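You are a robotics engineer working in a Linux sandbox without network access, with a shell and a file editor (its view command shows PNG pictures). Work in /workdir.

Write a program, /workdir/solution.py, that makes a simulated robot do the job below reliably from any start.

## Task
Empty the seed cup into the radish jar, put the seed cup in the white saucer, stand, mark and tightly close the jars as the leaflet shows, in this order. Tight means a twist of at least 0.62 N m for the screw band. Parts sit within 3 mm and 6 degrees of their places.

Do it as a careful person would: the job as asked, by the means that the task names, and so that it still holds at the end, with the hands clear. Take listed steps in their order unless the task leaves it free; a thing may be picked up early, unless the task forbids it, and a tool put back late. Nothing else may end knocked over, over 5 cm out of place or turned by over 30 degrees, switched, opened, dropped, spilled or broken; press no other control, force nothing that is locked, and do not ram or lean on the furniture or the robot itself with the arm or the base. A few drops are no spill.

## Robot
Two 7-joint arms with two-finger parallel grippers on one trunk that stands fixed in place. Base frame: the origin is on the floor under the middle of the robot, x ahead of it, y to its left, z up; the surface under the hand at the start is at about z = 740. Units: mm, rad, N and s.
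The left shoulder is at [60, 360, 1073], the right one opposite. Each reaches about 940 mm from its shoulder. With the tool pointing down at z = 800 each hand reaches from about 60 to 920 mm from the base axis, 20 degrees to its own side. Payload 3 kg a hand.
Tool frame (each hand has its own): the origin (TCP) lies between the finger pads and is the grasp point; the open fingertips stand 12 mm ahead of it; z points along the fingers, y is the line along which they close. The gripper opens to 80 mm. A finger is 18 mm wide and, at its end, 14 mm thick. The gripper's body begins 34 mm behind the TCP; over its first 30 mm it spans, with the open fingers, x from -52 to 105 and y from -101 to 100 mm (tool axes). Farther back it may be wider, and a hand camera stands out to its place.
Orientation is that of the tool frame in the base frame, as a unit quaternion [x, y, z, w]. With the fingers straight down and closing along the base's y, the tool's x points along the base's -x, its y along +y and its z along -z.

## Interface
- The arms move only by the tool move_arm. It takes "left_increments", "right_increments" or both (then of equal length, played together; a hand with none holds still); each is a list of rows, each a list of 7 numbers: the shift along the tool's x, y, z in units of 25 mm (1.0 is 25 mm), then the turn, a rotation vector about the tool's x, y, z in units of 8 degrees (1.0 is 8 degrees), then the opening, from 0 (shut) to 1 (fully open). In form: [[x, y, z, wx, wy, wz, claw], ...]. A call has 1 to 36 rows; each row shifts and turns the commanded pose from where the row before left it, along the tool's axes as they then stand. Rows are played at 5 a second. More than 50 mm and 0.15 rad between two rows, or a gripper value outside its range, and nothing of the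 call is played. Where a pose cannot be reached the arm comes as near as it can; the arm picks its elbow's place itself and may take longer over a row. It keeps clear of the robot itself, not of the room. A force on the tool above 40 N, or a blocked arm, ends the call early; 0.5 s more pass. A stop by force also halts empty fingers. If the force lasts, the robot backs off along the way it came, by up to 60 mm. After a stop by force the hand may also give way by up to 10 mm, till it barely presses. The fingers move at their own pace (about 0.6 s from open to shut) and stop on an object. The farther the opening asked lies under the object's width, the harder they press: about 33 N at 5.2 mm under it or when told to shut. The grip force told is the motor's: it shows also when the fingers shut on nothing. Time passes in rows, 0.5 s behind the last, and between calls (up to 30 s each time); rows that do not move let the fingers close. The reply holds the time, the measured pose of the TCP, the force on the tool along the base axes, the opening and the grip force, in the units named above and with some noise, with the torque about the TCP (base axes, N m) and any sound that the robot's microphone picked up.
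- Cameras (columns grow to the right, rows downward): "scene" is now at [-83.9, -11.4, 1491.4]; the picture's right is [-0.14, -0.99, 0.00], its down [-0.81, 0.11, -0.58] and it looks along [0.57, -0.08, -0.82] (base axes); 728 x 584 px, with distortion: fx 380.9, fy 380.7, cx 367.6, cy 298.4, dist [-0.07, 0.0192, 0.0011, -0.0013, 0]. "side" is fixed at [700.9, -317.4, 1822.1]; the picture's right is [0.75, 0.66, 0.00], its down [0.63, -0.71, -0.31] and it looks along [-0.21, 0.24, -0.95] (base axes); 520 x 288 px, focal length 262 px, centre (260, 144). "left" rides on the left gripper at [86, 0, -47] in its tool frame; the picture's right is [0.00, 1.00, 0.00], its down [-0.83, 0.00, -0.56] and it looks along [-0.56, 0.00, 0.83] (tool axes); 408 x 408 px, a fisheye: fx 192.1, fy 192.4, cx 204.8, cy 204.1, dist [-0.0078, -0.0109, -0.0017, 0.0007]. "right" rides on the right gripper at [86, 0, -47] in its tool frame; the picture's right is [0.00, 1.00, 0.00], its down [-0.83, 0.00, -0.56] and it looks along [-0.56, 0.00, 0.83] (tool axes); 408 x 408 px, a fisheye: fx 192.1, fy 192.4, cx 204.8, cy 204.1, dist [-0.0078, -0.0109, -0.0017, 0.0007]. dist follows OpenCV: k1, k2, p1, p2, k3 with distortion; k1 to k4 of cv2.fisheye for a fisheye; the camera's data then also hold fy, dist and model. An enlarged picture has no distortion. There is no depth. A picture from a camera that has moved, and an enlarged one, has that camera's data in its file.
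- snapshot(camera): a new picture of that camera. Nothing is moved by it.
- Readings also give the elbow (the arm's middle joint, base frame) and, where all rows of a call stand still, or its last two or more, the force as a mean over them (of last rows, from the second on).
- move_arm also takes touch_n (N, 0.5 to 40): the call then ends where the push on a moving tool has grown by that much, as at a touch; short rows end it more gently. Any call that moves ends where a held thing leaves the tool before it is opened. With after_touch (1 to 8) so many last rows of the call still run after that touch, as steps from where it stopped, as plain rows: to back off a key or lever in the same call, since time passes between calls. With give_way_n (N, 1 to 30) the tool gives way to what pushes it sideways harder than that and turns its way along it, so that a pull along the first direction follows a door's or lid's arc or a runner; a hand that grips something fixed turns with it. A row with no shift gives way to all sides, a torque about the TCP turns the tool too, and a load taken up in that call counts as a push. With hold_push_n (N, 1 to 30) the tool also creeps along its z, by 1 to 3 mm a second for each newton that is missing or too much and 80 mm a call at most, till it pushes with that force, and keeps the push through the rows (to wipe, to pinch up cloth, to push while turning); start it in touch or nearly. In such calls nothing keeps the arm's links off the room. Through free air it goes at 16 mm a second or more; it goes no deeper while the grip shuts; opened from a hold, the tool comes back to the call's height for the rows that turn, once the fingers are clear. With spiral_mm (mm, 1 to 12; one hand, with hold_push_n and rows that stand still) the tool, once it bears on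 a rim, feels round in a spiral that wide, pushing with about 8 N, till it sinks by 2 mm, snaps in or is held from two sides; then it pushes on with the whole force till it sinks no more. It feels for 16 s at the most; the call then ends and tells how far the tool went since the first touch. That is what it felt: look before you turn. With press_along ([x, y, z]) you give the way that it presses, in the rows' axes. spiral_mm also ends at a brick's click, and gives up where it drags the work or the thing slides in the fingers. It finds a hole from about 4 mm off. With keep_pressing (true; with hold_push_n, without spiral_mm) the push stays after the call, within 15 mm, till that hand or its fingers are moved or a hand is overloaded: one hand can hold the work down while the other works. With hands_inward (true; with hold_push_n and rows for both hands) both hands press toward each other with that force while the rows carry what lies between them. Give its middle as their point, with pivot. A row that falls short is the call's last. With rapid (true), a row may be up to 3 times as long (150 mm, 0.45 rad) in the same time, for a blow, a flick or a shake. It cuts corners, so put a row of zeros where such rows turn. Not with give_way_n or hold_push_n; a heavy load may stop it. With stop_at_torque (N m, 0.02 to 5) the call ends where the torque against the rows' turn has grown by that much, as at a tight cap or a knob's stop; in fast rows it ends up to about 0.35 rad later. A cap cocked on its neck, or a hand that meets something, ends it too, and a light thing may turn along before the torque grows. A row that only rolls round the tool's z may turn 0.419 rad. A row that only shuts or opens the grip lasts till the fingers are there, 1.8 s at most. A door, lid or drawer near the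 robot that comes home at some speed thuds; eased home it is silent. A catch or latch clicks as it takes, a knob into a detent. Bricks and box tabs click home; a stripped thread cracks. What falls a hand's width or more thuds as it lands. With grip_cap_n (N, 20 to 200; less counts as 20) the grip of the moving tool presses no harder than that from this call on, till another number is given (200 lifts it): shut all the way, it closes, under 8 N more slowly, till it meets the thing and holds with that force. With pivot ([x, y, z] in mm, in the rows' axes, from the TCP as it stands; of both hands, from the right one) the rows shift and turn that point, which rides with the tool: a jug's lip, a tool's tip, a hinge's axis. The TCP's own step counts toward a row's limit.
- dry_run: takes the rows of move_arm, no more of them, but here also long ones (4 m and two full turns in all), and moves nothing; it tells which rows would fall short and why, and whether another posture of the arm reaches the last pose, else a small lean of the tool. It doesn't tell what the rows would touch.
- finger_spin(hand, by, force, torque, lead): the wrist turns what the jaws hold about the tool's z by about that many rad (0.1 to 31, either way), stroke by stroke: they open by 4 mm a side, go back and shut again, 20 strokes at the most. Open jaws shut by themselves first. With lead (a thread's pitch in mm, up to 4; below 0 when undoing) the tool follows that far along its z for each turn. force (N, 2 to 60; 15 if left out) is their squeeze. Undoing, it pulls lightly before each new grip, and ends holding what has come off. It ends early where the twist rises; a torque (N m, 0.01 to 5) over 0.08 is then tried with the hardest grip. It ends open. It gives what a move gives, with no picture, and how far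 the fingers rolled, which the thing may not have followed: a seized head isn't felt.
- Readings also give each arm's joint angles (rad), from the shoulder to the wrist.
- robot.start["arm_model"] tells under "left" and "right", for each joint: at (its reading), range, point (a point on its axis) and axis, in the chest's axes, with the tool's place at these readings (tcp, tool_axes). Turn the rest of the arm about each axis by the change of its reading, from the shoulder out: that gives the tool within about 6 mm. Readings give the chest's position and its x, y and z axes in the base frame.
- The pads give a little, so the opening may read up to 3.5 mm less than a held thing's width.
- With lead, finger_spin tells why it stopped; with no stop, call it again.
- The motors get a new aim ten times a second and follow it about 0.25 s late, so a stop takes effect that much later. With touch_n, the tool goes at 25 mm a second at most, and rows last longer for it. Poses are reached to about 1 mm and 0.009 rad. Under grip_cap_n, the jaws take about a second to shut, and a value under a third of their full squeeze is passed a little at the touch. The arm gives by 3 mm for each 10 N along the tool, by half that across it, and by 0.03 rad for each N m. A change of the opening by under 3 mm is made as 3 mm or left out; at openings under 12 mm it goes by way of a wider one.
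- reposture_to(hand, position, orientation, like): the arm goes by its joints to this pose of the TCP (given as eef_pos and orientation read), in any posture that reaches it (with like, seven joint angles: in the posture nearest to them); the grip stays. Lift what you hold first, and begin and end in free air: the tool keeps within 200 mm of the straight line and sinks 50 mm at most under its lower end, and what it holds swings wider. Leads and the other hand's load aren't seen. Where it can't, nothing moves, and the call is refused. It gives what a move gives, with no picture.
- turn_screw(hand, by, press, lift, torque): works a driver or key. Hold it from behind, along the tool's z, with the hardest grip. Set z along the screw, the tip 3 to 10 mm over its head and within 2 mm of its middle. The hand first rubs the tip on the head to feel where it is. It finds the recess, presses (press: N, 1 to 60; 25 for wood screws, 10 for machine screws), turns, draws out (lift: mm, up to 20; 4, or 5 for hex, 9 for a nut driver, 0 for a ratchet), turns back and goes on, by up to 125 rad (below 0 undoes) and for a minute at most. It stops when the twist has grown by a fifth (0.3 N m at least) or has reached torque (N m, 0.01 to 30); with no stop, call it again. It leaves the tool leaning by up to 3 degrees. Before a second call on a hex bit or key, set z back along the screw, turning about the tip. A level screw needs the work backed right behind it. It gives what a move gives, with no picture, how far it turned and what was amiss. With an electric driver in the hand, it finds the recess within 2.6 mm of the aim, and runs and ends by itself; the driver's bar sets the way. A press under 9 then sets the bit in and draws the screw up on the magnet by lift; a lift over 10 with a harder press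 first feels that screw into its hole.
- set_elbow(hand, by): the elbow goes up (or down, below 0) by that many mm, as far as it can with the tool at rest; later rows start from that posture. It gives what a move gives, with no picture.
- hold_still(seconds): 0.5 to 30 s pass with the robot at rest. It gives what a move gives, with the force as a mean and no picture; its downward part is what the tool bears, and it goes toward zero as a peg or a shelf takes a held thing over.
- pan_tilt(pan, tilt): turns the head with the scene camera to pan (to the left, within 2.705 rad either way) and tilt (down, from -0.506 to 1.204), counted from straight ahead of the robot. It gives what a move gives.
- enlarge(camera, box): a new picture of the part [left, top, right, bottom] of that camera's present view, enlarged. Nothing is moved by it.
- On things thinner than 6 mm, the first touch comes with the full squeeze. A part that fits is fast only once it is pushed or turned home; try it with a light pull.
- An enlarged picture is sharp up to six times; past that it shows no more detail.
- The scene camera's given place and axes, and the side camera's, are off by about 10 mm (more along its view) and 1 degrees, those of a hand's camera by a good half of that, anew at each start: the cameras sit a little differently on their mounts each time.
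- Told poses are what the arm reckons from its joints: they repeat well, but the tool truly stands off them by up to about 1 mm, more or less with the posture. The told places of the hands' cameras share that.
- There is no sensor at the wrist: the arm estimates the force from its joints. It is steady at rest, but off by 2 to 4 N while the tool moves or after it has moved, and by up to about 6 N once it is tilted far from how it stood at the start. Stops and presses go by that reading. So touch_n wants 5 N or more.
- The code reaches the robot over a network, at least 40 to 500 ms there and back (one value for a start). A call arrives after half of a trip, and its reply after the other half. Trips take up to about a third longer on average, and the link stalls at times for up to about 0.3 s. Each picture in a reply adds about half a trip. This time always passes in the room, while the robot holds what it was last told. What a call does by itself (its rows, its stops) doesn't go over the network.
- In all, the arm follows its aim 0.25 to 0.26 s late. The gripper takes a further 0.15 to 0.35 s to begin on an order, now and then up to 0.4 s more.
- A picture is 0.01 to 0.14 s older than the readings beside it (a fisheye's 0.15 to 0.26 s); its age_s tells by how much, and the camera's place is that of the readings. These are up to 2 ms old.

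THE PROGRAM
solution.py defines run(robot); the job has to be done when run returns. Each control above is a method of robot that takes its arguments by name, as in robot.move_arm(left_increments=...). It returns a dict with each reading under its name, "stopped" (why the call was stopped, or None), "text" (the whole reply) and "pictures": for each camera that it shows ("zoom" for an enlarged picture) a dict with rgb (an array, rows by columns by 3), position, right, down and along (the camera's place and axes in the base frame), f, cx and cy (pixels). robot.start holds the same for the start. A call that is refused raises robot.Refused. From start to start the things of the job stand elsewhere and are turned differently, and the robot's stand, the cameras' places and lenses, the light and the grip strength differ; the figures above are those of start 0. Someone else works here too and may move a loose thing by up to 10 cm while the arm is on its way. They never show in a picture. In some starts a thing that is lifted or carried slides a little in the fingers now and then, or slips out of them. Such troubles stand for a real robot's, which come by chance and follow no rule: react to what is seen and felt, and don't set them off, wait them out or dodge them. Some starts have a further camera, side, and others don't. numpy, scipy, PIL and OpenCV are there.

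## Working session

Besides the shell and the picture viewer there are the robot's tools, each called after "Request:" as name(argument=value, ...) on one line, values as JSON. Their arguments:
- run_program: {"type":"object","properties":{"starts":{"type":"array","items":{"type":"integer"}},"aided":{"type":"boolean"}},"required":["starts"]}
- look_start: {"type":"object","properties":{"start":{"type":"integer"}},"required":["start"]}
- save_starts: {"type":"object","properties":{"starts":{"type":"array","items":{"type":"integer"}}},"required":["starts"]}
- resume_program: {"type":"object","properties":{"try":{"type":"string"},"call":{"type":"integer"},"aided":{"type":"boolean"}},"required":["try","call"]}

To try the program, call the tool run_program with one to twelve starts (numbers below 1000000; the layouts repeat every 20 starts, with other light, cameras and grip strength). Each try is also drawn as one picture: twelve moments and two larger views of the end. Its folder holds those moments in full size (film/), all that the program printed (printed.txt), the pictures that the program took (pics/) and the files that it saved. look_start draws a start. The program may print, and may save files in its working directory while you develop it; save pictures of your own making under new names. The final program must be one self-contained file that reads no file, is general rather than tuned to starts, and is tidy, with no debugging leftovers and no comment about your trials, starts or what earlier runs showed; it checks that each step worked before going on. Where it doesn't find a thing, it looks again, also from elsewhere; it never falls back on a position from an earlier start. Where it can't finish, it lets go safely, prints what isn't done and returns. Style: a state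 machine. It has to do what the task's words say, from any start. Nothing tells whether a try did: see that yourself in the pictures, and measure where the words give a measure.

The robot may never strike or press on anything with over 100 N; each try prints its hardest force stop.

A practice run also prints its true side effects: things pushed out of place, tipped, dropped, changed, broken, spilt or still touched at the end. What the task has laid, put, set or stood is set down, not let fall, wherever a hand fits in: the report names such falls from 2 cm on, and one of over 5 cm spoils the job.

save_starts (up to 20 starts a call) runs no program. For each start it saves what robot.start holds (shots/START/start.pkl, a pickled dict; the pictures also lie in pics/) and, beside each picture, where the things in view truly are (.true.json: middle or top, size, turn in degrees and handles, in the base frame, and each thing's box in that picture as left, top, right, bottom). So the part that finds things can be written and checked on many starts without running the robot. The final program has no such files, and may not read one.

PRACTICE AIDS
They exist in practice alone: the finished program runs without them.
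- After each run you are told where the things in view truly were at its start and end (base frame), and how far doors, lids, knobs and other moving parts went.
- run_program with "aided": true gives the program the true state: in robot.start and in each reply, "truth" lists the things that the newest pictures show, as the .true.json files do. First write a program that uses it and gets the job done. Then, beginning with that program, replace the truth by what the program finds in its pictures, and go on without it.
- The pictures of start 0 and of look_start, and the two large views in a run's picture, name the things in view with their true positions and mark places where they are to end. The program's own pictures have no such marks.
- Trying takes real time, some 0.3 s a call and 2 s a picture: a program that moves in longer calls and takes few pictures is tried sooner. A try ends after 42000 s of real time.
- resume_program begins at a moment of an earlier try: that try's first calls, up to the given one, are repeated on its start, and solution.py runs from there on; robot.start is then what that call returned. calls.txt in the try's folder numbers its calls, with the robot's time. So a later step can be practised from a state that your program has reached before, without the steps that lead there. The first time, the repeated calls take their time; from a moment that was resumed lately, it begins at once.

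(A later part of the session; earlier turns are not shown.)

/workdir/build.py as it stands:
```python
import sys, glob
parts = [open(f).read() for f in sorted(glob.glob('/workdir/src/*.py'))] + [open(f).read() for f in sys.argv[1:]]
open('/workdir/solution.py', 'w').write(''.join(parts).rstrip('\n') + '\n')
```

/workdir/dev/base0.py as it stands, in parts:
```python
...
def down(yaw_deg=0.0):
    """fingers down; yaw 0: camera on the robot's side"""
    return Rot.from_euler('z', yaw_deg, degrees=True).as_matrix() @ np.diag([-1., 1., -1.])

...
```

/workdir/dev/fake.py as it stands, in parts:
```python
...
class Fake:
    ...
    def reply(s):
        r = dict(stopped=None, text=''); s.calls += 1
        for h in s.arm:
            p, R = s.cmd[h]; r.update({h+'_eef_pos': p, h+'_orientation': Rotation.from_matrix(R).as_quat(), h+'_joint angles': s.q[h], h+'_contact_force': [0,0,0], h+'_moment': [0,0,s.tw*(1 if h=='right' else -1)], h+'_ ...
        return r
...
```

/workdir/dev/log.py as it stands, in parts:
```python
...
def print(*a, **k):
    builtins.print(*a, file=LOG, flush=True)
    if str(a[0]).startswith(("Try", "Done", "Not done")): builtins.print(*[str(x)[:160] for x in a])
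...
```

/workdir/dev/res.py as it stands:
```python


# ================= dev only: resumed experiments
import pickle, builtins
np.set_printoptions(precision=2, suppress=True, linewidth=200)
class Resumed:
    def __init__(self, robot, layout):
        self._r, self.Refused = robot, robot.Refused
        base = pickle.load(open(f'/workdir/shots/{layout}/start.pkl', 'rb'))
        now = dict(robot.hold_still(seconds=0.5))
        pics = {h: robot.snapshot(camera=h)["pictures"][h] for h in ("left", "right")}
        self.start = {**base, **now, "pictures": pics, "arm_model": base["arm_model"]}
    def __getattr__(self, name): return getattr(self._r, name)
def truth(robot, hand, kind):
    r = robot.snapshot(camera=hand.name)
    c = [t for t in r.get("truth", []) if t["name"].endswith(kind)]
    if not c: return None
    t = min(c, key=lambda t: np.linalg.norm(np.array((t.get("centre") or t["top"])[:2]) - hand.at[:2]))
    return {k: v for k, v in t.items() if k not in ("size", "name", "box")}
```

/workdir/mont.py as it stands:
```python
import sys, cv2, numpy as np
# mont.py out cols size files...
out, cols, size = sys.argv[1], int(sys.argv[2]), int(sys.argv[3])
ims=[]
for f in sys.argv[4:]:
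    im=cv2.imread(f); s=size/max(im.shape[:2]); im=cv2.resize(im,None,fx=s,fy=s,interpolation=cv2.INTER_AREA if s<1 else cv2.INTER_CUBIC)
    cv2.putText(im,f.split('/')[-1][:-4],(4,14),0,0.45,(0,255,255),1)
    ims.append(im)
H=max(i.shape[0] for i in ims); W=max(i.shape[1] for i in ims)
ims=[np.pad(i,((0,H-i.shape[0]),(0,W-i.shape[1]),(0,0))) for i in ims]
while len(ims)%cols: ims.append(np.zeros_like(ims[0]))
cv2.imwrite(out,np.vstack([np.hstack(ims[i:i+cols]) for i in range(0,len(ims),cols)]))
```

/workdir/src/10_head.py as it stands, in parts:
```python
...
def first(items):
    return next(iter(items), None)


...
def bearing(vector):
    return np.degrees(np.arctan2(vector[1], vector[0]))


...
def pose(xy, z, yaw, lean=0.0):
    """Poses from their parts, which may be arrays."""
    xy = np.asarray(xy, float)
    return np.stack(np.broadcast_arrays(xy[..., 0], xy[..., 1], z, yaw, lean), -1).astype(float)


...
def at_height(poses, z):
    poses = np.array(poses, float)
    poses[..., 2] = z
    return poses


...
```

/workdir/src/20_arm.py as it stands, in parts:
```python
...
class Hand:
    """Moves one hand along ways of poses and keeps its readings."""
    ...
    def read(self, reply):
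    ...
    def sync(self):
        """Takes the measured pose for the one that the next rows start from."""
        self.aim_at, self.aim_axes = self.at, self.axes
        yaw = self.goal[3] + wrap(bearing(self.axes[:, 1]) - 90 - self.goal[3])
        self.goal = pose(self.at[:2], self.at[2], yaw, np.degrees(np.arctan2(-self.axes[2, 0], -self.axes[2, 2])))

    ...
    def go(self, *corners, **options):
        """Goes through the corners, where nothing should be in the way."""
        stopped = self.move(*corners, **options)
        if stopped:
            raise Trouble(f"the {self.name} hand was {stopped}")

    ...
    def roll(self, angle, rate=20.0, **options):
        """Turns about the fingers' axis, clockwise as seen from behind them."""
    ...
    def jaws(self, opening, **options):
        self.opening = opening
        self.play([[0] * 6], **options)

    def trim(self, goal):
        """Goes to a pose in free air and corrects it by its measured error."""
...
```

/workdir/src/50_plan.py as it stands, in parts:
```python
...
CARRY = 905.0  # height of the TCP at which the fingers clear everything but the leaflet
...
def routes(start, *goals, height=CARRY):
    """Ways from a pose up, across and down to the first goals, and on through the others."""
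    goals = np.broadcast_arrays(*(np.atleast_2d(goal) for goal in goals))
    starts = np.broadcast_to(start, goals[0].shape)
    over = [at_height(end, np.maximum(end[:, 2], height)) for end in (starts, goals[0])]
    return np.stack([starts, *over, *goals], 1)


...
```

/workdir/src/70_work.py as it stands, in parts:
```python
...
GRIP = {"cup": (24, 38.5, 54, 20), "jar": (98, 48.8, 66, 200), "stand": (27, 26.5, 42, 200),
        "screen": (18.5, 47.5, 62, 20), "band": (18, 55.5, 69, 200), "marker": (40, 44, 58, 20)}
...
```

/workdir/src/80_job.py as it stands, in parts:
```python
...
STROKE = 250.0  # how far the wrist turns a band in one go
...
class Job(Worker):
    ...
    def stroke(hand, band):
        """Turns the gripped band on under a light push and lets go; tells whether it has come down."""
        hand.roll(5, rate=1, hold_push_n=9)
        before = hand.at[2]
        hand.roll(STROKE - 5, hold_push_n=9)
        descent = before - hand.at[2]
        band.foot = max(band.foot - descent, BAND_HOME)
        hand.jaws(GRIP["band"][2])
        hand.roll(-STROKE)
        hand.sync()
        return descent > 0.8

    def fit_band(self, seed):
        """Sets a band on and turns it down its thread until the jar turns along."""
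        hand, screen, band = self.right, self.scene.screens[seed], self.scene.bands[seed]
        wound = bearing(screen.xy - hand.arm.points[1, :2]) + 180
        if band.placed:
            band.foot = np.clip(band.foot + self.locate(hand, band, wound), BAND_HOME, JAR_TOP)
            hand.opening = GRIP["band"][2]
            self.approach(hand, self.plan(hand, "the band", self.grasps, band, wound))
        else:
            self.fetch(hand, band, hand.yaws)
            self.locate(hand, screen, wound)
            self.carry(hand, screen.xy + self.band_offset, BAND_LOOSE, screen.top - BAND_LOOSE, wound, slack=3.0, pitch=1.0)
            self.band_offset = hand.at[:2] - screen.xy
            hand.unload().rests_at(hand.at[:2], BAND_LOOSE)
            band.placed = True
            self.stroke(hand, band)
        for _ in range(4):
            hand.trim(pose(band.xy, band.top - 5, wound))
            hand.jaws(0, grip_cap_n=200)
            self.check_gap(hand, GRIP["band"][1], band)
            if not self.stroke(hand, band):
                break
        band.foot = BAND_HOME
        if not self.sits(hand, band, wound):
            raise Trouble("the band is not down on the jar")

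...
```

```bash
cd /workdir && sed -n 300,332p runs/015_start43/calls.txt | tr '\n' ';'; python3 - <<'EOF'
from PIL import Image
R='runs/015_start43/'
a=Image.open(R+'film/10_604s.png'); print(a.size)
a.crop((250,220,480,400)).resize((920,720),Image.LANCZOS).save('pics/a.png')
EOF
python3 mont.py pics/m.png 3 600 runs/015_start43/pics/317_right.png runs/015_start43/pics/343_right.png pics/a.png; grep -c heard runs/015_start43/log.txt
```

```text
300 542.7 s snapshot;301 544.3 s move_arm;302 545.5 s move_arm;303 552.3 s move_arm;304 553.7 s move_arm;305 554.9 s move_arm;306 555.9 s move_arm;307 557.9 s move_arm;308 559.7 s move_arm;309 563.4 s move_arm;310 565.2 s move_arm;311 568.4 s move_arm;312 569.4 s move_arm;313 570.4 s move_arm;314 571.4 s move_arm;315 573.4 s move_arm;316 575.2 s move_arm;317 578.9 s move_arm;318 580.7 s move_arm;319 583.9 s move_arm;320 584.9 s move_arm;321 586.0 s move_arm;322 587.0 s move_arm;323 588.7 s move_arm;324 590.6 s move_arm;325 594.2 s move_arm;326 596.1 s move_arm;327 597.5 s move_arm;328 604.4 s move_arm;329 605.7 s move_arm;330 606.7 s move_arm;331 607.7 s move_arm;332 609.9 s move_arm;(640, 400)
0
```

View /workdir/pics/m.png

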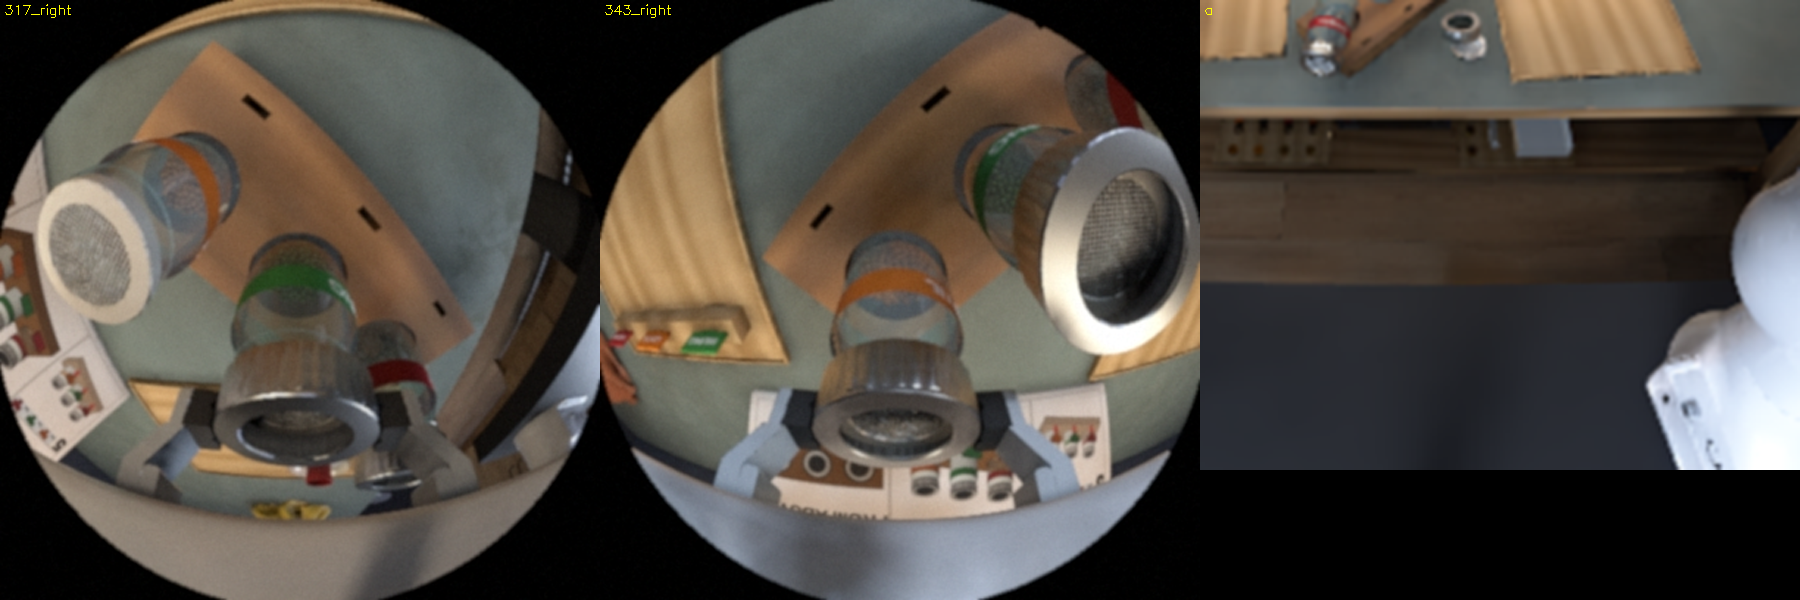

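```bash
cd /workdir && cat > dev/e3.py <<'EOF'

def run(robot):
    robot = Resumed(robot, 3)
    hand = Hand(robot, "right"); hand.opening = 67.5; hand.goal[3] = 0; hand.sync()
    def show(tag):
        r = robot.snapshot(camera="right")
        out = [f"{t['name'][:6]}{t['name'][-4:]} {[int(v) for v in t['centre']]} t{t.get('tilt')}" for t in r["truth"] if t["name"].endswith(("band", "sh jar", "ng jar")) and t["centre"][1] > -30]
        print(tag, hand.at, round(hand.goal[3]), hand.gap, *out, (hand.reply["stopped"] or "")[:40], flush=True)
    show("start")
    xy = np.array([512.5, 74.4])
    wound = bearing(xy - hand.arm.points[1, :2]) + 175
    hand.opening = 69
    goal = pose(xy, 867, wound)
    way = routes(hand.goal, at_height(goal, 894), goal)[0]
    hand.go(*way[1:-1], step=48, turn=8.3); show("over"); print(hand.joints)
    for stroke in range(3):
        if stroke:
            hand.roll(-240); hand.sync(); show("back")
        hand.trim(at_height(goal, goal[2] - 2 * stroke)); show("trim")
        hand.jaws(0, grip_cap_n=200)
        hand.roll(5, rate=1, hold_push_n=9)
        hand.roll(235, hold_push_n=9); show("stroke")
        hand.jaws(69); show("open")
    hand.go(at_height(hand.goal, CARRY), step=20); hand.sync(); show("up")
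    xy = np.array([573.3, 11.7])
    goal = pose(xy, 867, bearing(xy - hand.arm.points[1, :2]) + 175)
    hand.go(*routes(hand.goal, at_height(goal, 894), goal)[0, 1:-1], step=48, turn=8.3); show("next")
EOF
python3 build.py dev/res.py dev/e3.py
```

```text
(no output)
```

Request:
resume_program(try="015_start43", call=302, aided=true)

```text
start 43: the program ran to its end; ended at 613 s after 44 calls; force stops 1, the hardest at 40 N; side effects: none; picture: runs/018_start43/film.png
truly, at the start (base frame, mm): seed cup middle [545.0, 194.0, 763.0], turned -65.0 degrees; radish jar middle [686.0, 295.0, 798.0], turned -87.0 degrees; cup saucer top [543.0, 342.0, 750.0], turned -87.0 degrees; wooden jar stand middle [572.0, 4.0, 757.0], turned -179.0 degrees; radish marker middle [695.0, -370.0, 770.0], turned -87.0 degrees; sprouting screen middle [486.0, -214.0, 752.0], turned -87.0 degrees; mung jar middle [649.0, 390.0, 798.0], turned 158.0 degrees; mung marker middle [686.0, -211.0, 770.0], turned -87.0 degrees; sprouting screen middle [491.0, -302.0, 752.0], turned -87.0 degrees; lentil jar middle [638.0, 204.0, 798.0], turned 21.0 degrees; lentil marker middle [691.0, -291.0, 770.0], turned -87.0 degrees; sprouting screen middle [496.0, -390.0, 752.0], turned -87.0 degrees; screw band middle [626.0, -218.0, 756.0], turned -165.0 degrees; screw band middle [586.0, -297.0, 756.0], turned 93.0 degrees; screw band middle [650.0, -382.0, 756.0], turned 10.0 degrees; jar board middle [616.0, 291.0, 745.0], turned -87.0 degrees
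truly, at the end (base frame, mm): seed cup middle [543.0, 343.0, 767.0], turned -65.0 degrees; radish jar middle [513.0, 73.0, 804.0], turned -80.0 degrees; cup saucer top [543.0, 342.0, 750.0], turned -87.0 degrees; wooden jar stand middle [565.0, 1.0, 757.0], turned -45.0 degrees; radish marker middle [695.0, -370.0, 770.0], turned -87.0 degrees; sprouting screen middle [513.0, 73.0, 857.0], turned -74.0 degrees; mung jar middle [575.0, 11.0, 804.0], turned 113.0 degrees; mung marker middle [686.0, -211.0, 770.0], turned -87.0 degrees; sprouting screen middle [637.0, -50.0, 857.0], turned -131.0 degrees; lentil jar middle [637.0, -50.0, 804.0], turned 28.0 degrees; lentil marker middle [691.0, -291.0, 770.0], turned -87.0 degrees; sprouting screen middle [574.0, 10.0, 857.0], turned -78.0 degrees; screw band middle [573.0, 10.0, 864.0], turned -78.0 degrees; screw band middle [513.0, 73.0, 856.0], turned 136.0 degrees; screw band middle [637.0, -50.0, 862.0], turned -19.0 degrees; leaflet middle [890.0, -10.0, 873.0], turned -90.0 degrees
start [639.4 -46.9 898.8] -1 67.4 radish jar [514, 72, 804] t0 mung j jar [575, 11, 804] t0 screw band [573, 10, 864] t7 screw band [514, 75, 865] t7 
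over [512.6  74.3 894.2] 219 67.4 radish jar [514, 72, 804] t0 mung j jar [575, 11, 804] t0 screw band [573, 10, 864] t7 screw band [514, 75, 865] t7 
[-0.12  0.76  1.    1.87 -0.79  0.97 -2.57]
trim [512.8  74.3 866.9] 219 67.4 radish jar [514, 72, 804] t0 mung j jar [575, 11, 804] t0 screw band [573, 10, 864] t7 screw band [514, 75, 865] t7 
stroke [513.6  73.7 866. ] -21 55.9 radish jar [514, 73, 805] t1 mung j jar [575, 11, 804] t0 screw band [573, 10, 864] t7 screw band [514, 73, 864] t5 
open [513.5  73.5 866. ] -21 68.8 radish jar [513, 73, 804] t0 mung j jar [575, 11, 804] t0 screw band [573, 10, 864] t7 screw band [513, 73, 862] t0 
back [512.7  75.  861.4] 219 68.8 radish jar [513, 73, 804] t0 mung j jar [575, 11, 804] t0 screw band [573, 10, 864] t7 screw band [513, 73, 862] t0 
trim [511.9  73.9 865.5] 219 68.8 radish jar [513, 73, 804] t0 mung j jar [575, 11, 804] t0 screw band [573, 10, 864] t7 screw band [513, 73, 862] t0 
stroke [512.9  73.9 861.5] -21 55.4 radish jar [513, 73, 805] t0 mung j jar [575, 11, 804] t0 screw band [573, 10, 864] t7 screw band [513, 73, 859] t0 
open [512.9  73.7 861.2] -21 69.5 radish jar [512, 69, 805] t2 mung j jar [575, 11, 804] t0 screw band [573, 10, 864] t7 screw band [511, 67, 860] t2 
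back [512.4  74.3 857.2] 220 69.5 radish jar [513, 71, 804] t0 mung j jar [575, 11, 804] t0 screw band [573, 10, 864] t7 screw band [513, 71, 859] t0 
trim [512.3  74.3 863. ] 219 69.5 radish jar [513, 71, 804] t0 mung j jar [575, 11, 804] t0 screw band [573, 10, 864] t7 screw band [513, 71, 859] t0 
stroke [513.2  73.8 859.6] -21 55.7 radish jar [515, 72, 805] t2 mung j jar [575, 11, 804] t0 screw band [573, 10, 864] t7 screw band [516, 72, 857] t2 
open [513.1  73.9 859.6] -21 68.5 radish jar [513, 73, 804] t0 mung j jar [575, 11, 804] t0 screw band [573, 10, 864] t7 screw band [513, 73, 856] t0 
up [513.1  73.6 900.7] -21 68.5 radish jar [513, 73, 804] t0 mung j jar [575, 11, 804] t0 screw band [573, 10, 864] t7 screw band [513, 73, 856] t0 
next [573.   12.4 895. ] 211 68.5 radish jar [513, 73, 804] t0 mung j jar [575, 11, 804] t0 screw band [573, 10, 864] t7 screw band [513, 73, 856] t0
```

```bash
cd /workdir && python3 - <<'EOF'
p='src/80_job.py'; s=open(p).read()
s=s.replace('''        hand.jaws(GRIP["band"][2])
        hand.roll(-STROKE)
        hand.sync()
        return descent > 0.8
''','''        hand.jaws(GRIP["band"][2])
        hand.go(at_height(hand.goal, band.top + 27), step=15)
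        hand.roll(-STROKE)
        return descent > 0.8
''')
s=s.replace('''            hand.trim(pose(band.xy, band.top - 5, wound))
            hand.jaws(0, grip_cap_n=200)
''','''            hand.trim(pose(band.xy, band.top + 22, wound))
            hand.go(pose(band.xy, band.top - 5, wound), step=5, touch_n=8)
            hand.jaws(0, grip_cap_n=200)
''')
s=s.replace('"""Turns the gripped band on under a light push and lets go; tells whether it has come down."""','"""Turns the gripped band on under a light push and winds the hand back; tells whether it has come down."""')
open(p,'w').write(s)
EOF
python3 build.py dev/log.py
```

```text
(no output)
```

Request:
run_program(starts=[45,46,47,48], aided=true)

```text
start 45: the program ran to its end; ended at 886 s after 314 calls; force stops 0; side effects: none; picture: runs/019_start45/film.png
truly, at the start (base frame, mm): seed cup middle [574.0, 101.0, 757.0], turned 46.0 degrees; radish jar middle [632.0, 296.0, 798.0], turned -164.0 degrees; cup saucer top [520.0, 307.0, 750.0], turned -90.0 degrees; wooden jar stand middle [556.0, -97.0, 757.0], turned -180.0 degrees; radish marker middle [669.0, -452.0, 770.0], turned -102.0 degrees; sprouting screen middle [494.0, -247.0, 752.0], turned -161.0 degrees; mung jar middle [717.0, 396.0, 798.0], turned 120.0 degrees; mung marker middle [702.0, -295.0, 770.0], turned -102.0 degrees; sprouting screen middle [490.0, -332.0, 752.0], turned -102.0 degrees; lentil jar middle [647.0, 211.0, 798.0], turned -11.0 degrees; lentil marker middle [686.0, -374.0, 770.0], turned -102.0 degrees; sprouting screen middle [472.0, -418.0, 752.0], turned -102.0 degrees; screw band middle [615.0, -258.0, 756.0], turned 95.0 degrees; screw band middle [615.0, -347.0, 756.0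], turned -171.0 degrees; screw band middle [565.0, -438.0, 756.0], turned 78.0 degrees; white saucer middle [520.0, 307.0, 753.0], turned -90.0 degrees
truly, at the end (base frame, mm): seed cup middle [574.0, 106.0, 757.0], turned 49.0 degrees; radish jar middle [632.0, 296.0, 798.0], turned -164.0 degrees; cup saucer top [520.0, 307.0, 750.0], turned -90.0 degrees; wooden jar stand middle [556.0, -97.0, 757.0], turned -180.0 degrees; radish marker middle [669.0, -452.0, 770.0], turned -102.0 degrees; sprouting screen middle [494.0, -247.0, 752.0], turned -161.0 degrees; mung jar middle [717.0, 396.0, 798.0], turned 120.0 degrees; mung marker middle [702.0, -295.0, 770.0], turned -102.0 degrees; sprouting screen middle [490.0, -332.0, 752.0], turned -102.0 degrees; lentil jar middle [647.0, 211.0, 798.0], turned -11.0 degrees; lentil marker middle [686.0, -374.0, 770.0], turned -102.0 degrees; sprouting screen middle [472.0, -418.0, 752.0], turned -102.0 degrees; screw band middle [615.0, -258.0, 756.0], turned 95.0 degrees; screw band middle [615.0, -347.0, 756.0], turned -171.0 degrees; screw band middle [565.0, -438.0, 756.0], turned 78.0 degrees; white saucer middle [520.0, 307.0, 753.0], turned -90.0 degrees
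Trying to empty the seed cup into the radish jar: seed is left in the cup
Trying to empty the seed cup into the radish jar: seed is left in the cup
Trying to empty the seed cup into the radish jar: seed is left in the cup
Trying to empty the seed cup into the radish jar: seed is left in the cup
Trying to empty the seed cup into the radish jar: seed is left in the cup
Not done: empty the seed cup into the radish jar; put the seed cup in the saucer; set up the right camera; bring the stand within reach; stand the radish jar; s

start 46: the program ran to its end; ended at 1740 s after 1071 calls; force stops 0; side effects: none; picture: runs/019_start46/film.png
truly, at the start (base frame, mm): seed cup middle [529.0, 53.0, 757.0], turned 48.0 degrees; radish jar middle [579.0, 263.0, 798.0], turned -119.0 degrees; cup saucer top [584.0, 360.0, 750.0], turned -99.0 degrees; wooden jar stand middle [683.0, -16.0, 757.0], turned -93.0 degrees; radish marker middle [745.0, -395.0, 770.0], turned -90.0 degrees; sprouting screen middle [545.0, -227.0, 752.0], turned -90.0 degrees; mung jar middle [721.0, 320.0, 798.0], turned -152.0 degrees; mung marker middle [745.0, -235.0, 770.0], turned -90.0 degrees; sprouting screen middle [545.0, -315.0, 752.0], turned -90.0 degrees; lentil jar middle [681.0, 208.0, 798.0], turned 41.0 degrees; lentil marker middle [745.0, -315.0, 770.0], turned -90.0 degrees; sprouting screen middle [545.0, -403.0, 752.0], turned -90.0 degrees; screw band middle [625.0, -226.0, 756.0], turned -40.0 degrees; screw band middle [691.0, -325.0, 756.0], turned -82.0 degrees; screw band middle [688.0, -413.0, 756.0], turned 134.0 degrees
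truly, at the end (base frame, mm): seed cup middle [584.0, 360.0, 767.0], turned -102.0 degrees; radish jar middle [686.0, 85.0, 804.0], turned -47.0 degrees; cup saucer top [584.0, 360.0, 750.0], turned -99.0 degrees; wooden jar stand middle [671.0, 0.0, 757.0], turned -90.0 degrees; radish marker middle [629.0, 86.0, 776.0], turned -90.0 degrees; sprouting screen middle [685.0, 0.0, 857.0], turned 37.0 degrees; mung jar middle [685.0, 0.0, 804.0], turned -69.0 degrees; mung marker middle [628.0, 1.0, 776.0], turned -90.0 degrees; sprouting screen middle [687.0, 86.0, 857.0], turned 91.0 degrees; lentil jar middle [685.0, -85.0, 804.0], turned 120.0 degrees; lentil marker middle [628.0, -85.0, 776.0], turned -90.0 degrees; sprouting screen middle [684.0, -85.0, 857.0], turned 7.0 degrees; screw band middle [686.0, 85.0, 856.0], turned 72.0 degrees; screw band middle [685.0, 0.0, 856.0], turned -21.0 degrees; screw band middle [685.0, -85.0, 856.0], turned -17.0 degrees; white saucer middle [584.0, 360.0, 753.0], turned -99.0 degrees
Trying to put the seed cup in the saucer: the cup is not in the middle of the saucer
Trying to bring the stand within reach: the left hand was stopped in row 5 (left hand): the held thing left the tool; the commanded pose is now the measured one
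Trying to stand the radish jar: the left hand was stopped in row 5 (left hand): the held thing left the tool; the commanded pose is now the measured one
Trying to put a band on the lentil jar: the band stops 10 mm over its seat
Trying to put a band on the lentil jar: the right hand was stopped in row 14 (right hand): the held thing left the tool; the commanded pose is now the measured 
Done.

start 47: the program ran to its end; ended at 1796 s after 943 calls; force stops 0; side effects: none; picture: runs/019_start47/film.png
truly, at the start (base frame, mm): seed cup middle [585.0, 193.0, 763.0], turned 42.0 degrees; radish jar middle [634.0, 290.0, 798.0], turned 161.0 degrees; cup saucer top [525.0, 350.0, 750.0], turned -90.0 degrees; wooden jar stand middle [601.0, -6.0, 757.0], turned 50.0 degrees; radish marker middle [691.0, -420.0, 770.0], turned -88.0 degrees; sprouting screen middle [467.0, -274.0, 752.0], turned -153.0 degrees; mung jar middle [665.0, 383.0, 798.0], turned -90.0 degrees; mung marker middle [685.0, -261.0, 770.0], turned -88.0 degrees; sprouting screen middle [488.0, -348.0, 752.0], turned -88.0 degrees; lentil jar middle [684.0, 200.0, 798.0], turned 100.0 degrees; lentil marker middle [688.0, -340.0, 770.0], turned -88.0 degrees; sprouting screen middle [476.0, -422.0, 752.0], turned 148.0 degrees; screw band middle [625.0, -264.0, 756.0], turned -147.0 degrees; screw band middle [583.0, -345.0, 756.0], turned 92.0 degrees; screw band middle [603.0, -434.0, 756.0], turned -174.0 degrees; jar board middle [595.0, 295.0, 745.0], turned -90.0 degrees
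truly, at the end (base frame, mm): seed cup middle [525.0, 349.0, 767.0], turned 56.0 degrees; radish jar middle [510.0, 15.0, 804.0], turned -89.0 degrees; cup saucer top [525.0, 350.0, 750.0], turned -90.0 degrees; wooden jar stand middle [595.0, -1.0, 757.0], turned 0.0 degrees; radish marker middle [508.0, -43.0, 776.0], turned 180.0 degrees; sprouting screen middle [682.0, 11.0, 857.0], turned -131.0 degrees; mung jar middle [594.0, 13.0, 804.0], turned 31.0 degrees; mung marker middle [595.0, -43.0, 776.0], turned 0.0 degrees; sprouting screen middle [509.0, 15.0, 857.0], turned 19.0 degrees; lentil jar middle [682.0, 11.0, 804.0], turned 79.0 degrees; lentil marker middle [680.0, -44.0, 776.0], turned 180.0 degrees; sprouting screen middle [594.0, 13.0, 857.0], turned -137.0 degrees; screw band middle [594.0, 13.0, 856.0], turned -147.0 degrees; screw band middle [510.0, 15.0, 856.0], turned -5.0 degrees; screw band middle [682.0, 11.0, 856.0], turned -11.0 degrees; white saucer middle [525.0, 350.0, 753.0], turned -90.0 degrees
Trying to empty the seed cup into the radish jar: seed is left in the cup
Trying to empty the seed cup into the radish jar: seed is left in the cup
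Trying to bring the stand within reach: the stand stops 5 mm over its seat
Trying to put a band on the lentil jar: the right hand was stopped in row 9 (right hand): the held thing left the tool; the commanded pose is now the measured o
Done.

start 48: the program ran to its end; ended at 790 s after 397 calls; force stops 0; side effects: none; picture: runs/019_start48/film.png
truly, at the start (base frame, mm): seed cup middle [590.0, 159.0, 757.0], turned -172.0 degrees; radish jar middle [820.0, 350.0, 798.0], turned -89.0 degrees; cup saucer top [665.0, 380.0, 750.0], turned -179.0 degrees; wooden jar stand middle [794.0, 59.0, 757.0], turned 6.0 degrees; radish marker middle [833.0, -378.0, 770.0], turned -96.0 degrees; sprouting screen middle [631.0, -204.0, 752.0], turned -129.0 degrees; mung jar middle [775.0, 450.0, 798.0], turned 56.0 degrees; mung marker middle [849.0, -218.0, 770.0], turned -96.0 degrees; sprouting screen middle [642.0, -279.0, 752.0], turned -96.0 degrees; lentil jar middle [600.0, 65.0, 792.0], turned 80.0 degrees; lentil marker middle [841.0, -298.0, 770.0], turned -96.0 degrees; sprouting screen middle [634.0, -366.0, 752.0], turned -96.0 degrees; screw band middle [767.0, -199.0, 756.0], turned 156.0 degrees; screw band middle [737.0, -288.0, 756.0], turned 84.0 degrees; screw band middle [728.0, -375.0, 756.0], turned 84.0 degrees
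truly, at the end (base frame, mm): seed cup middle [666.0, 381.0, 767.0], turned -157.0 degrees; radish jar middle [676.0, 116.0, 804.0], turned -89.0 degrees; cup saucer top [665.0, 380.0, 750.0], turned -179.0 degrees; wooden jar stand middle [684.0, 30.0, 757.0], turned -75.0 degrees; radish marker middle [833.0, -378.0, 770.0], turned -96.0 degrees; sprouting screen middle [631.0, -204.0, 752.0], turned -129.0 degrees; mung jar middle [698.0, 34.0, 804.0], turned 48.0 degrees; mung marker middle [849.0, -218.0, 770.0], turned -96.0 degrees; sprouting screen middle [642.0, -279.0, 752.0], turned -96.0 degrees; lentil jar middle [779.0, 339.0, 798.0], turned 47.0 degrees; lentil marker middle [841.0, -298.0, 770.0], turned -96.0 degrees; sprouting screen middle [634.0, -366.0, 752.0], turned -96.0 degrees; screw band middle [767.0, -199.0, 756.0], turned 156.0 degrees; screw band middle [737.0, -288.0, 756.0], turned 84.0 degrees; screw band middle [728.0, -375.0, 756.0], turned 84.0 degrees; white saucer middle [665.0, 380.0, 753.0], turned -179.0 degrees
Trying to bring the stand within reach: the stand is not within reach yet
Trying to stand the mung jar: the left hand was stopped in row 1 (left hand): the held thing left the tool; the commanded pose is now the measured one
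Trying to stand the mung jar: the mung jar has moved
Trying to stand the mung jar: the mung jar has moved
Trying to stand the mung jar: the mung jar has moved
Trying to stand the mung jar: the mung jar has moved
Not done: stand the mung jar; stand the lentil jar; put a screen on the radish jar; put a screen on the mung jar; put a screen on the lentil jar; put a band on
```

```bash
cd /workdir
grep -E "seed left" runs/019_start4*/log.txt | awk '{print $1,$NF}' | sed 's/runs.019_//; s/.log.txt:.[0-9]*//' | cut -c1-14 | tr '\n' ' '; echo; echo ==46; sed -n 1,95p runs/019_start46/log.txt | cut -c1-170
```

```text
start45 0.2142 start45 0.2642 start45 0.2357 start45 0.3940 start45 0.3242 start45 0.4194 start45 0.4674 start45 0.3908 start45 0.5071 start45 0.3936 start45 0.4051 start45 0.3654 start45 0.2956 start45 0.1809 start45 0.3365 start46 0.0 start47 0.1924 start47 0.1210 start47 0.1432 start47 0.1698 start47 0.1726 start47 0.1214 start47 0.0511 start47 0.0099 start48 0.0 
==46
[0 0s] find the things
[8 9s] set up the left camera
[20 38s]   mount [-2.51, 0.76, -4.9, 0.18, -0.15, 0.04]
[20 38s] empty the seed cup into the radish jar
[23 42s]   sight jar h 195 aside 1 score 0.89 [579.7 264.4] moved [-6.1 -4. ] dz -2.0 err [0.7 1.4] tilt 0
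[26 45s]   sight jar h 195 aside 1 score 0.91 [579.8 264.4] moved [ 0.1 -0. ] dz 0.6 err [0.8 1.4] tilt 0
[29 48s]   sight cup h 195 aside 1 score 0.93 [529.8  54. ] moved [-0.1 -1.1] dz -0.3 err [0.8 1. ] tilt 0
[39 75s]   sight cup h 122 aside 16 score 0.90 [529.  54.] moved [-0.8  0. ] dz -0.4 err [0. 1.] tilt 0
[44 82s]    took cup yaw -120 own [0.7 0.3] dz -7.0 tilt 0 gap 39.6 grip 18.9
[47 88s]   sight jar h 135 aside 15 score 0.52 [578.9 264.9] moved [-0.9  0.5] dz -4.7 err [-0.1  1.9] tilt 0
[54 113s]   seed left 0.0
[54 113s] put the seed cup in the saucer
[57 117s]   sight saucer h 207 aside 0 score 0.92 [584.6 360.5] moved [-0.1 -0.1] dz -0.4 err [0.6 0.5] tilt None
[63 133s]   sight saucer h 119 aside 16 score 0.67 [585.7 360.8] moved [1.1 0.3] dz -1.2 err [1.7 0.8] tilt None
[64 133s]    over cup yaw 90 own [0.3 0.2] dz -6.9 tilt 0 gap 39.5 grip 19.0
[65 136s]    landed [ 0.5  1.2 -0.1] 
[70 143s]   sight cup h 195 aside 2 score 0.91 [586.2 363.2] moved [1.6 2.6] dz -1.3 err [1.2 1.2] tilt 0
[71 143s]   sight saucer h 218 aside 5 score 0.91 [584.8 360.8] moved [-1.4 -2.4] dz -0.3 err [0.8 0.8] tilt None
Trying to put the seed cup in the saucer: the cup is not in the middle of the saucer
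[77 153s] put the seed cup in the saucer
[80 165s]   sight cup h 196 aside 1 score 0.91 [586.  363.2] moved [-0.2  0. ] dz -1.1 err [1.  1.2] tilt 0
[81 165s]   sight saucer h 219 aside 1 score 0.90 [584.7 360.7] moved [-1.3 -2.5] dz -0.0 err [0.7 0.7] tilt None
[84 171s]   sight cup h 196 aside 0 score 0.90 [585.7 363.1] moved [-0.3 -0.1] dz -0.7 err [0.7 1.1] tilt 0
[90 180s]   sight cup h 73 aside 87 score 0.83 [586.  362.3] moved [ 0.3 -0.8] dz 0.2 err [1.  0.3] tilt 0
[95 188s]    took cup yaw 45 own [-0.8 -0.4] dz -7.1 tilt 0 gap 39.2 grip 17.2
[98 192s]   sight saucer h 206 aside 0 score 0.92 [584.4 360.7] moved [-0.2  0.2] dz -0.5 err [0.4 0.7] tilt None
[104 203s]   sight saucer h 71 aside 87 score 0.44 [584.7 359.4] moved [ 0.3 -1.3] dz -2.1 err [ 0.7 -0.6] tilt None
[105 203s]    over cup yaw 45 own [-0.4 -0.3] dz -6.4 tilt 0 gap 39.2 grip 16.8
[106 206s]    landed [ 0.1  0.4 -0.2] 
[111 211s]   sight cup h 195 aside 1 score 0.90 [585.2 361.1] moved [0.7 0.3] dz -0.9 err [1.2 1.1] tilt 0
[112 211s]   sight saucer h 218 aside 1 score 0.89 [584.9 360.6] moved [-0.3 -0.5] dz -0.0 err [0.9 0.6] tilt None
[112 211s] set up the right camera
[124 230s]   mount [2.38, 0.85, 8.46, 0.28, -0.23, -0.18]
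[124 230s] bring the stand within reach
   [143] stopped: stopped in row 5 (left hand): the held thing left the tool; the commanded pose is now the measured one
Trying to bring the stand within reach: the left hand was stopped in row 5 (left hand): the held thing left the tool; the commanded pose is now the measured one
[149 280s] bring the stand within reach
[169 337s]    landed [-0.2  0.1  0.1] 
[174 343s] stand the radish jar
[177 347s]   sight jar h 195 aside 1 score 0.91 [579.4 264. ] moved [-0.4 -0.4] dz -0.8 err [0.4 1. ] tilt 0
[183 354s]   sight jar h 73 aside 87 score 0.39 [585.7 270. ] moved [6.3 6. ] dz -5.6 err [6.7 7. ] tilt 0
[186 358s]   sight jar h 194 aside 0 score 0.91 [579.6 264. ] moved [0.2 0. ] dz -0.1 err [0.6 1. ] tilt 0
[196 374s]    took radish jar yaw 45 own [-1.4  0.1] dz -46.9 tilt 0 gap 49.0 grip 28.7
   [197] stopped: stopped in row 5 (left hand): the held thing left the tool; the commanded pose is now the measured one
Trying to stand the radish jar: the left hand was stopped in row 5 (left hand): the held thing left the tool; the commanded pose is now the measured one
[204 385s] stand the radish jar
[207 399s]   sight jar h 195 aside 0 score 0.90 [579.1 265.3] moved [-1.7  1.6] dz -0.8 err [1.1 0.3] tilt 0
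[213 406s]   sight jar h 74 aside 87 score 0.43 [583.  257.6] moved [ 3.9 -7.7] dz -5.3 err [ 5.  -7.4] tilt 0
[216 410s]   sight jar h 195 aside 1 score 0.91 [579.2 265.4] moved [0.  0.1] dz -0.2 err [1.2 0.4] tilt 0
[226 428s]    took radish jar yaw -60 own [1.2 0.1] dz -47.5 tilt 0 gap 48.2 grip 29.4
[229 433s]   sight well h 268 aside 1 score 0.88 [685.6  86.6] moved [0.3 0.3] dz -0.2 err None tilt None
[235 443s]    over radish jar yaw -75 own [-0.1  0.5] dz -46.7 tilt 0 gap 47.6 grip 27.2
[236 448s]    landed [0.3 0.6 2.2] 
[241 454s]   sight jar h 195 aside 0 score 0.92 [686.4  87.3] moved [0.8 0.7] dz 0.6 err [0.4 1.3] tilt 0
[241 454s] stand the mung jar
[244 458s]   sight jar h 194 aside 1 score 0.90 [722.2 320.9] moved [-1.3  1. ] dz 1.4 err [1.2 0.9] tilt 0
[250 465s]   sight jar h 73 aside 86 score 0.40 [722.3 319.5] moved [ 0.1 -1.4] dz -1.6 err [ 1.3 -0.5] tilt 0
[255 471s]    took mung jar yaw -75 own [ 0.2 -0.4] dz -47.5 tilt 0 gap 47.7 grip 28.2
[258 478s]   sight well h 269 aside 1 score 0.90 [685.2   0.8] moved [0.3 0.5] dz -1.2 err None tilt None
[264 488s]    over mung jar yaw -120 own [0.5 0.2] dz -50.3 tilt 0 gap 47.6 grip 27.2
[265 493s]    landed [0.1 0.7 5.4] 
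[270 498s]   sight jar h 195 aside 1 score 0.92 [685.7   2. ] moved [0.5 1.3] dz 0.9 err [0.7 1. ] tilt 0
[270 498s] stand the lentil jar
[273 502s]   sight jar h 194 aside 2 score 0.92 [682.3 209. ] moved [-1.6 -1.9] dz 0.7 err [1.3 1. ] tilt 0
[278 508s]   sight jar h 73 aside 87 score 0.41 [677.7 201.4] moved [-4.7 -7.7] dz -5.6 err [-3.3 -6.6] tilt 0
[281 512s]   sight jar h 195 aside 1 score 0.93 [682.3 209. ] moved [-0.1 -0.1] dz 0.8 err [1.3 1. ] tilt 0
[291 528s]    took lentil jar yaw -120 own [0.9 0.1] dz -47.2 tilt 0 gap 48.4 grip 28.8
[294 534s]   sight well h 269 aside 0 score 0.91 [685.  -85.4] moved [0.4 0.3] dz -1.6 err None tilt None
[300 544s]    over lentil jar yaw -135 own [ 1.5 -0.5] dz -46.8 tilt 0 gap 48.4 grip 28.5
[301 550s]    landed [ 0.2 -0.5  1.5] 
[306 555s]   sight jar h 194 aside 1 score 0.91 [685.4 -86.1] moved [ 0.4 -0.7] dz 0.8 err [0.4 0.9] tilt 0
[306 555s] put a screen on the radish jar
[310 563s]   sight screen h 195 aside 1 score 0.86 [ 545.6 -314.1] moved [-2.1 -0. ] dz -0.6 err [0.6 0.9] tilt 0
[316 573s]   sight screen h 62 aside 80 score 0.75 [ 546.5 -313.3] moved [0.9 0.7] dz 2.0 err [1.5 1.7] tilt 0
[321 580s]    took screen yaw 30 own [-0.5 -0.5] dz -12.4 tilt 0 gap 47.5 grip 15.7
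[324 587s]   sight jar h 196 aside 2 score 0.90 [686.4  86.7] moved [ 0.  -0.6] dz 4.1 err [0.4 0.7] tilt 0
[330 594s]    over screen yaw 135 own [-0.6  0.4] dz -12.2 tilt 0 gap 47.5 grip 16.1
[331 598s]    landed [-0.   0.4 -0.2] 
[336 603s]   sight screen h 194 aside 1 score 0.90 [687.4  86.8] moved [1.  0.1] dz 0.2 err [0.4 0.8] tilt 0
[336 603s] put a screen on the mung jar
[339 607s]   sight screen h 194 aside 1 score 0.88 [ 545.4 -226.3] moved [-0.1  0.5] dz -1.0 err [0.4 0.7] tilt 0
[345 619s]   sight screen h 62 aside 80 score 0.85 [ 544.4 -225.2] moved [-1.   1.1] dz 1.7 err [-0.6  1.8] tilt 0
[350 625s]    took screen yaw 120 own [-0.1  0. ] dz -12.1 tilt 0 gap 47.5 grip 18.2
[353 631s]   sight jar h 195 aside 2 score 0.90 [685.2   1.7] moved [-0.5 -0.4] dz 4.3 err [0.2 0.7] tilt 0
[359 638s]    over screen yaw 120 own [ 0.4 -0.3] dz -11.4 tilt 0 gap 47.5 grip 18.4
[360 642s]    landed [-0.  -0.1 -0.5] 
[365 648s]   sight screen h 195 aside 1 score 0.91 [685.7   1.7] moved [0.5 0. ] dz 0.2 err [ 0.7 -0.3] tilt 0
[365 648s] put a screen on the lentil jar
[368 652s]   sight screen h 194 aside 1 score 0.87 [ 545.4 -402. ] moved [-0.5  1.2] dz -0.6 err [0.4 1. ] tilt 0
[374 663s]   sight screen h 62 aside 80 score 0.82 [ 544.3 -400.8] moved [-1.1  1.2] dz 1.6 err [-0.7  2.2] tilt 0
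[379 669s]    took screen yaw 120 own [-0.4  0.3] dz -11.2 tilt 0 gap 47.5 grip 17.4
[382 675s]   sight jar h 196 aside 1 score 0.89 [685.2 -86.6] moved [-0.2 -0.5] dz 4.3 err [0.2 0.4] tilt 0
[388 682s]    over screen yaw 120 own [-0.3  0.5] dz -11.2 tilt 0 gap 47.5 grip 17.2
[389 686s]    landed [ 0.6  0.1 -0.5] 
[394 692s]   sight screen h 195 aside 1 score 0.91 [686.3 -86.4] moved [1.1 0.2] dz 0.4 err [0.3 0.6] tilt 0
```

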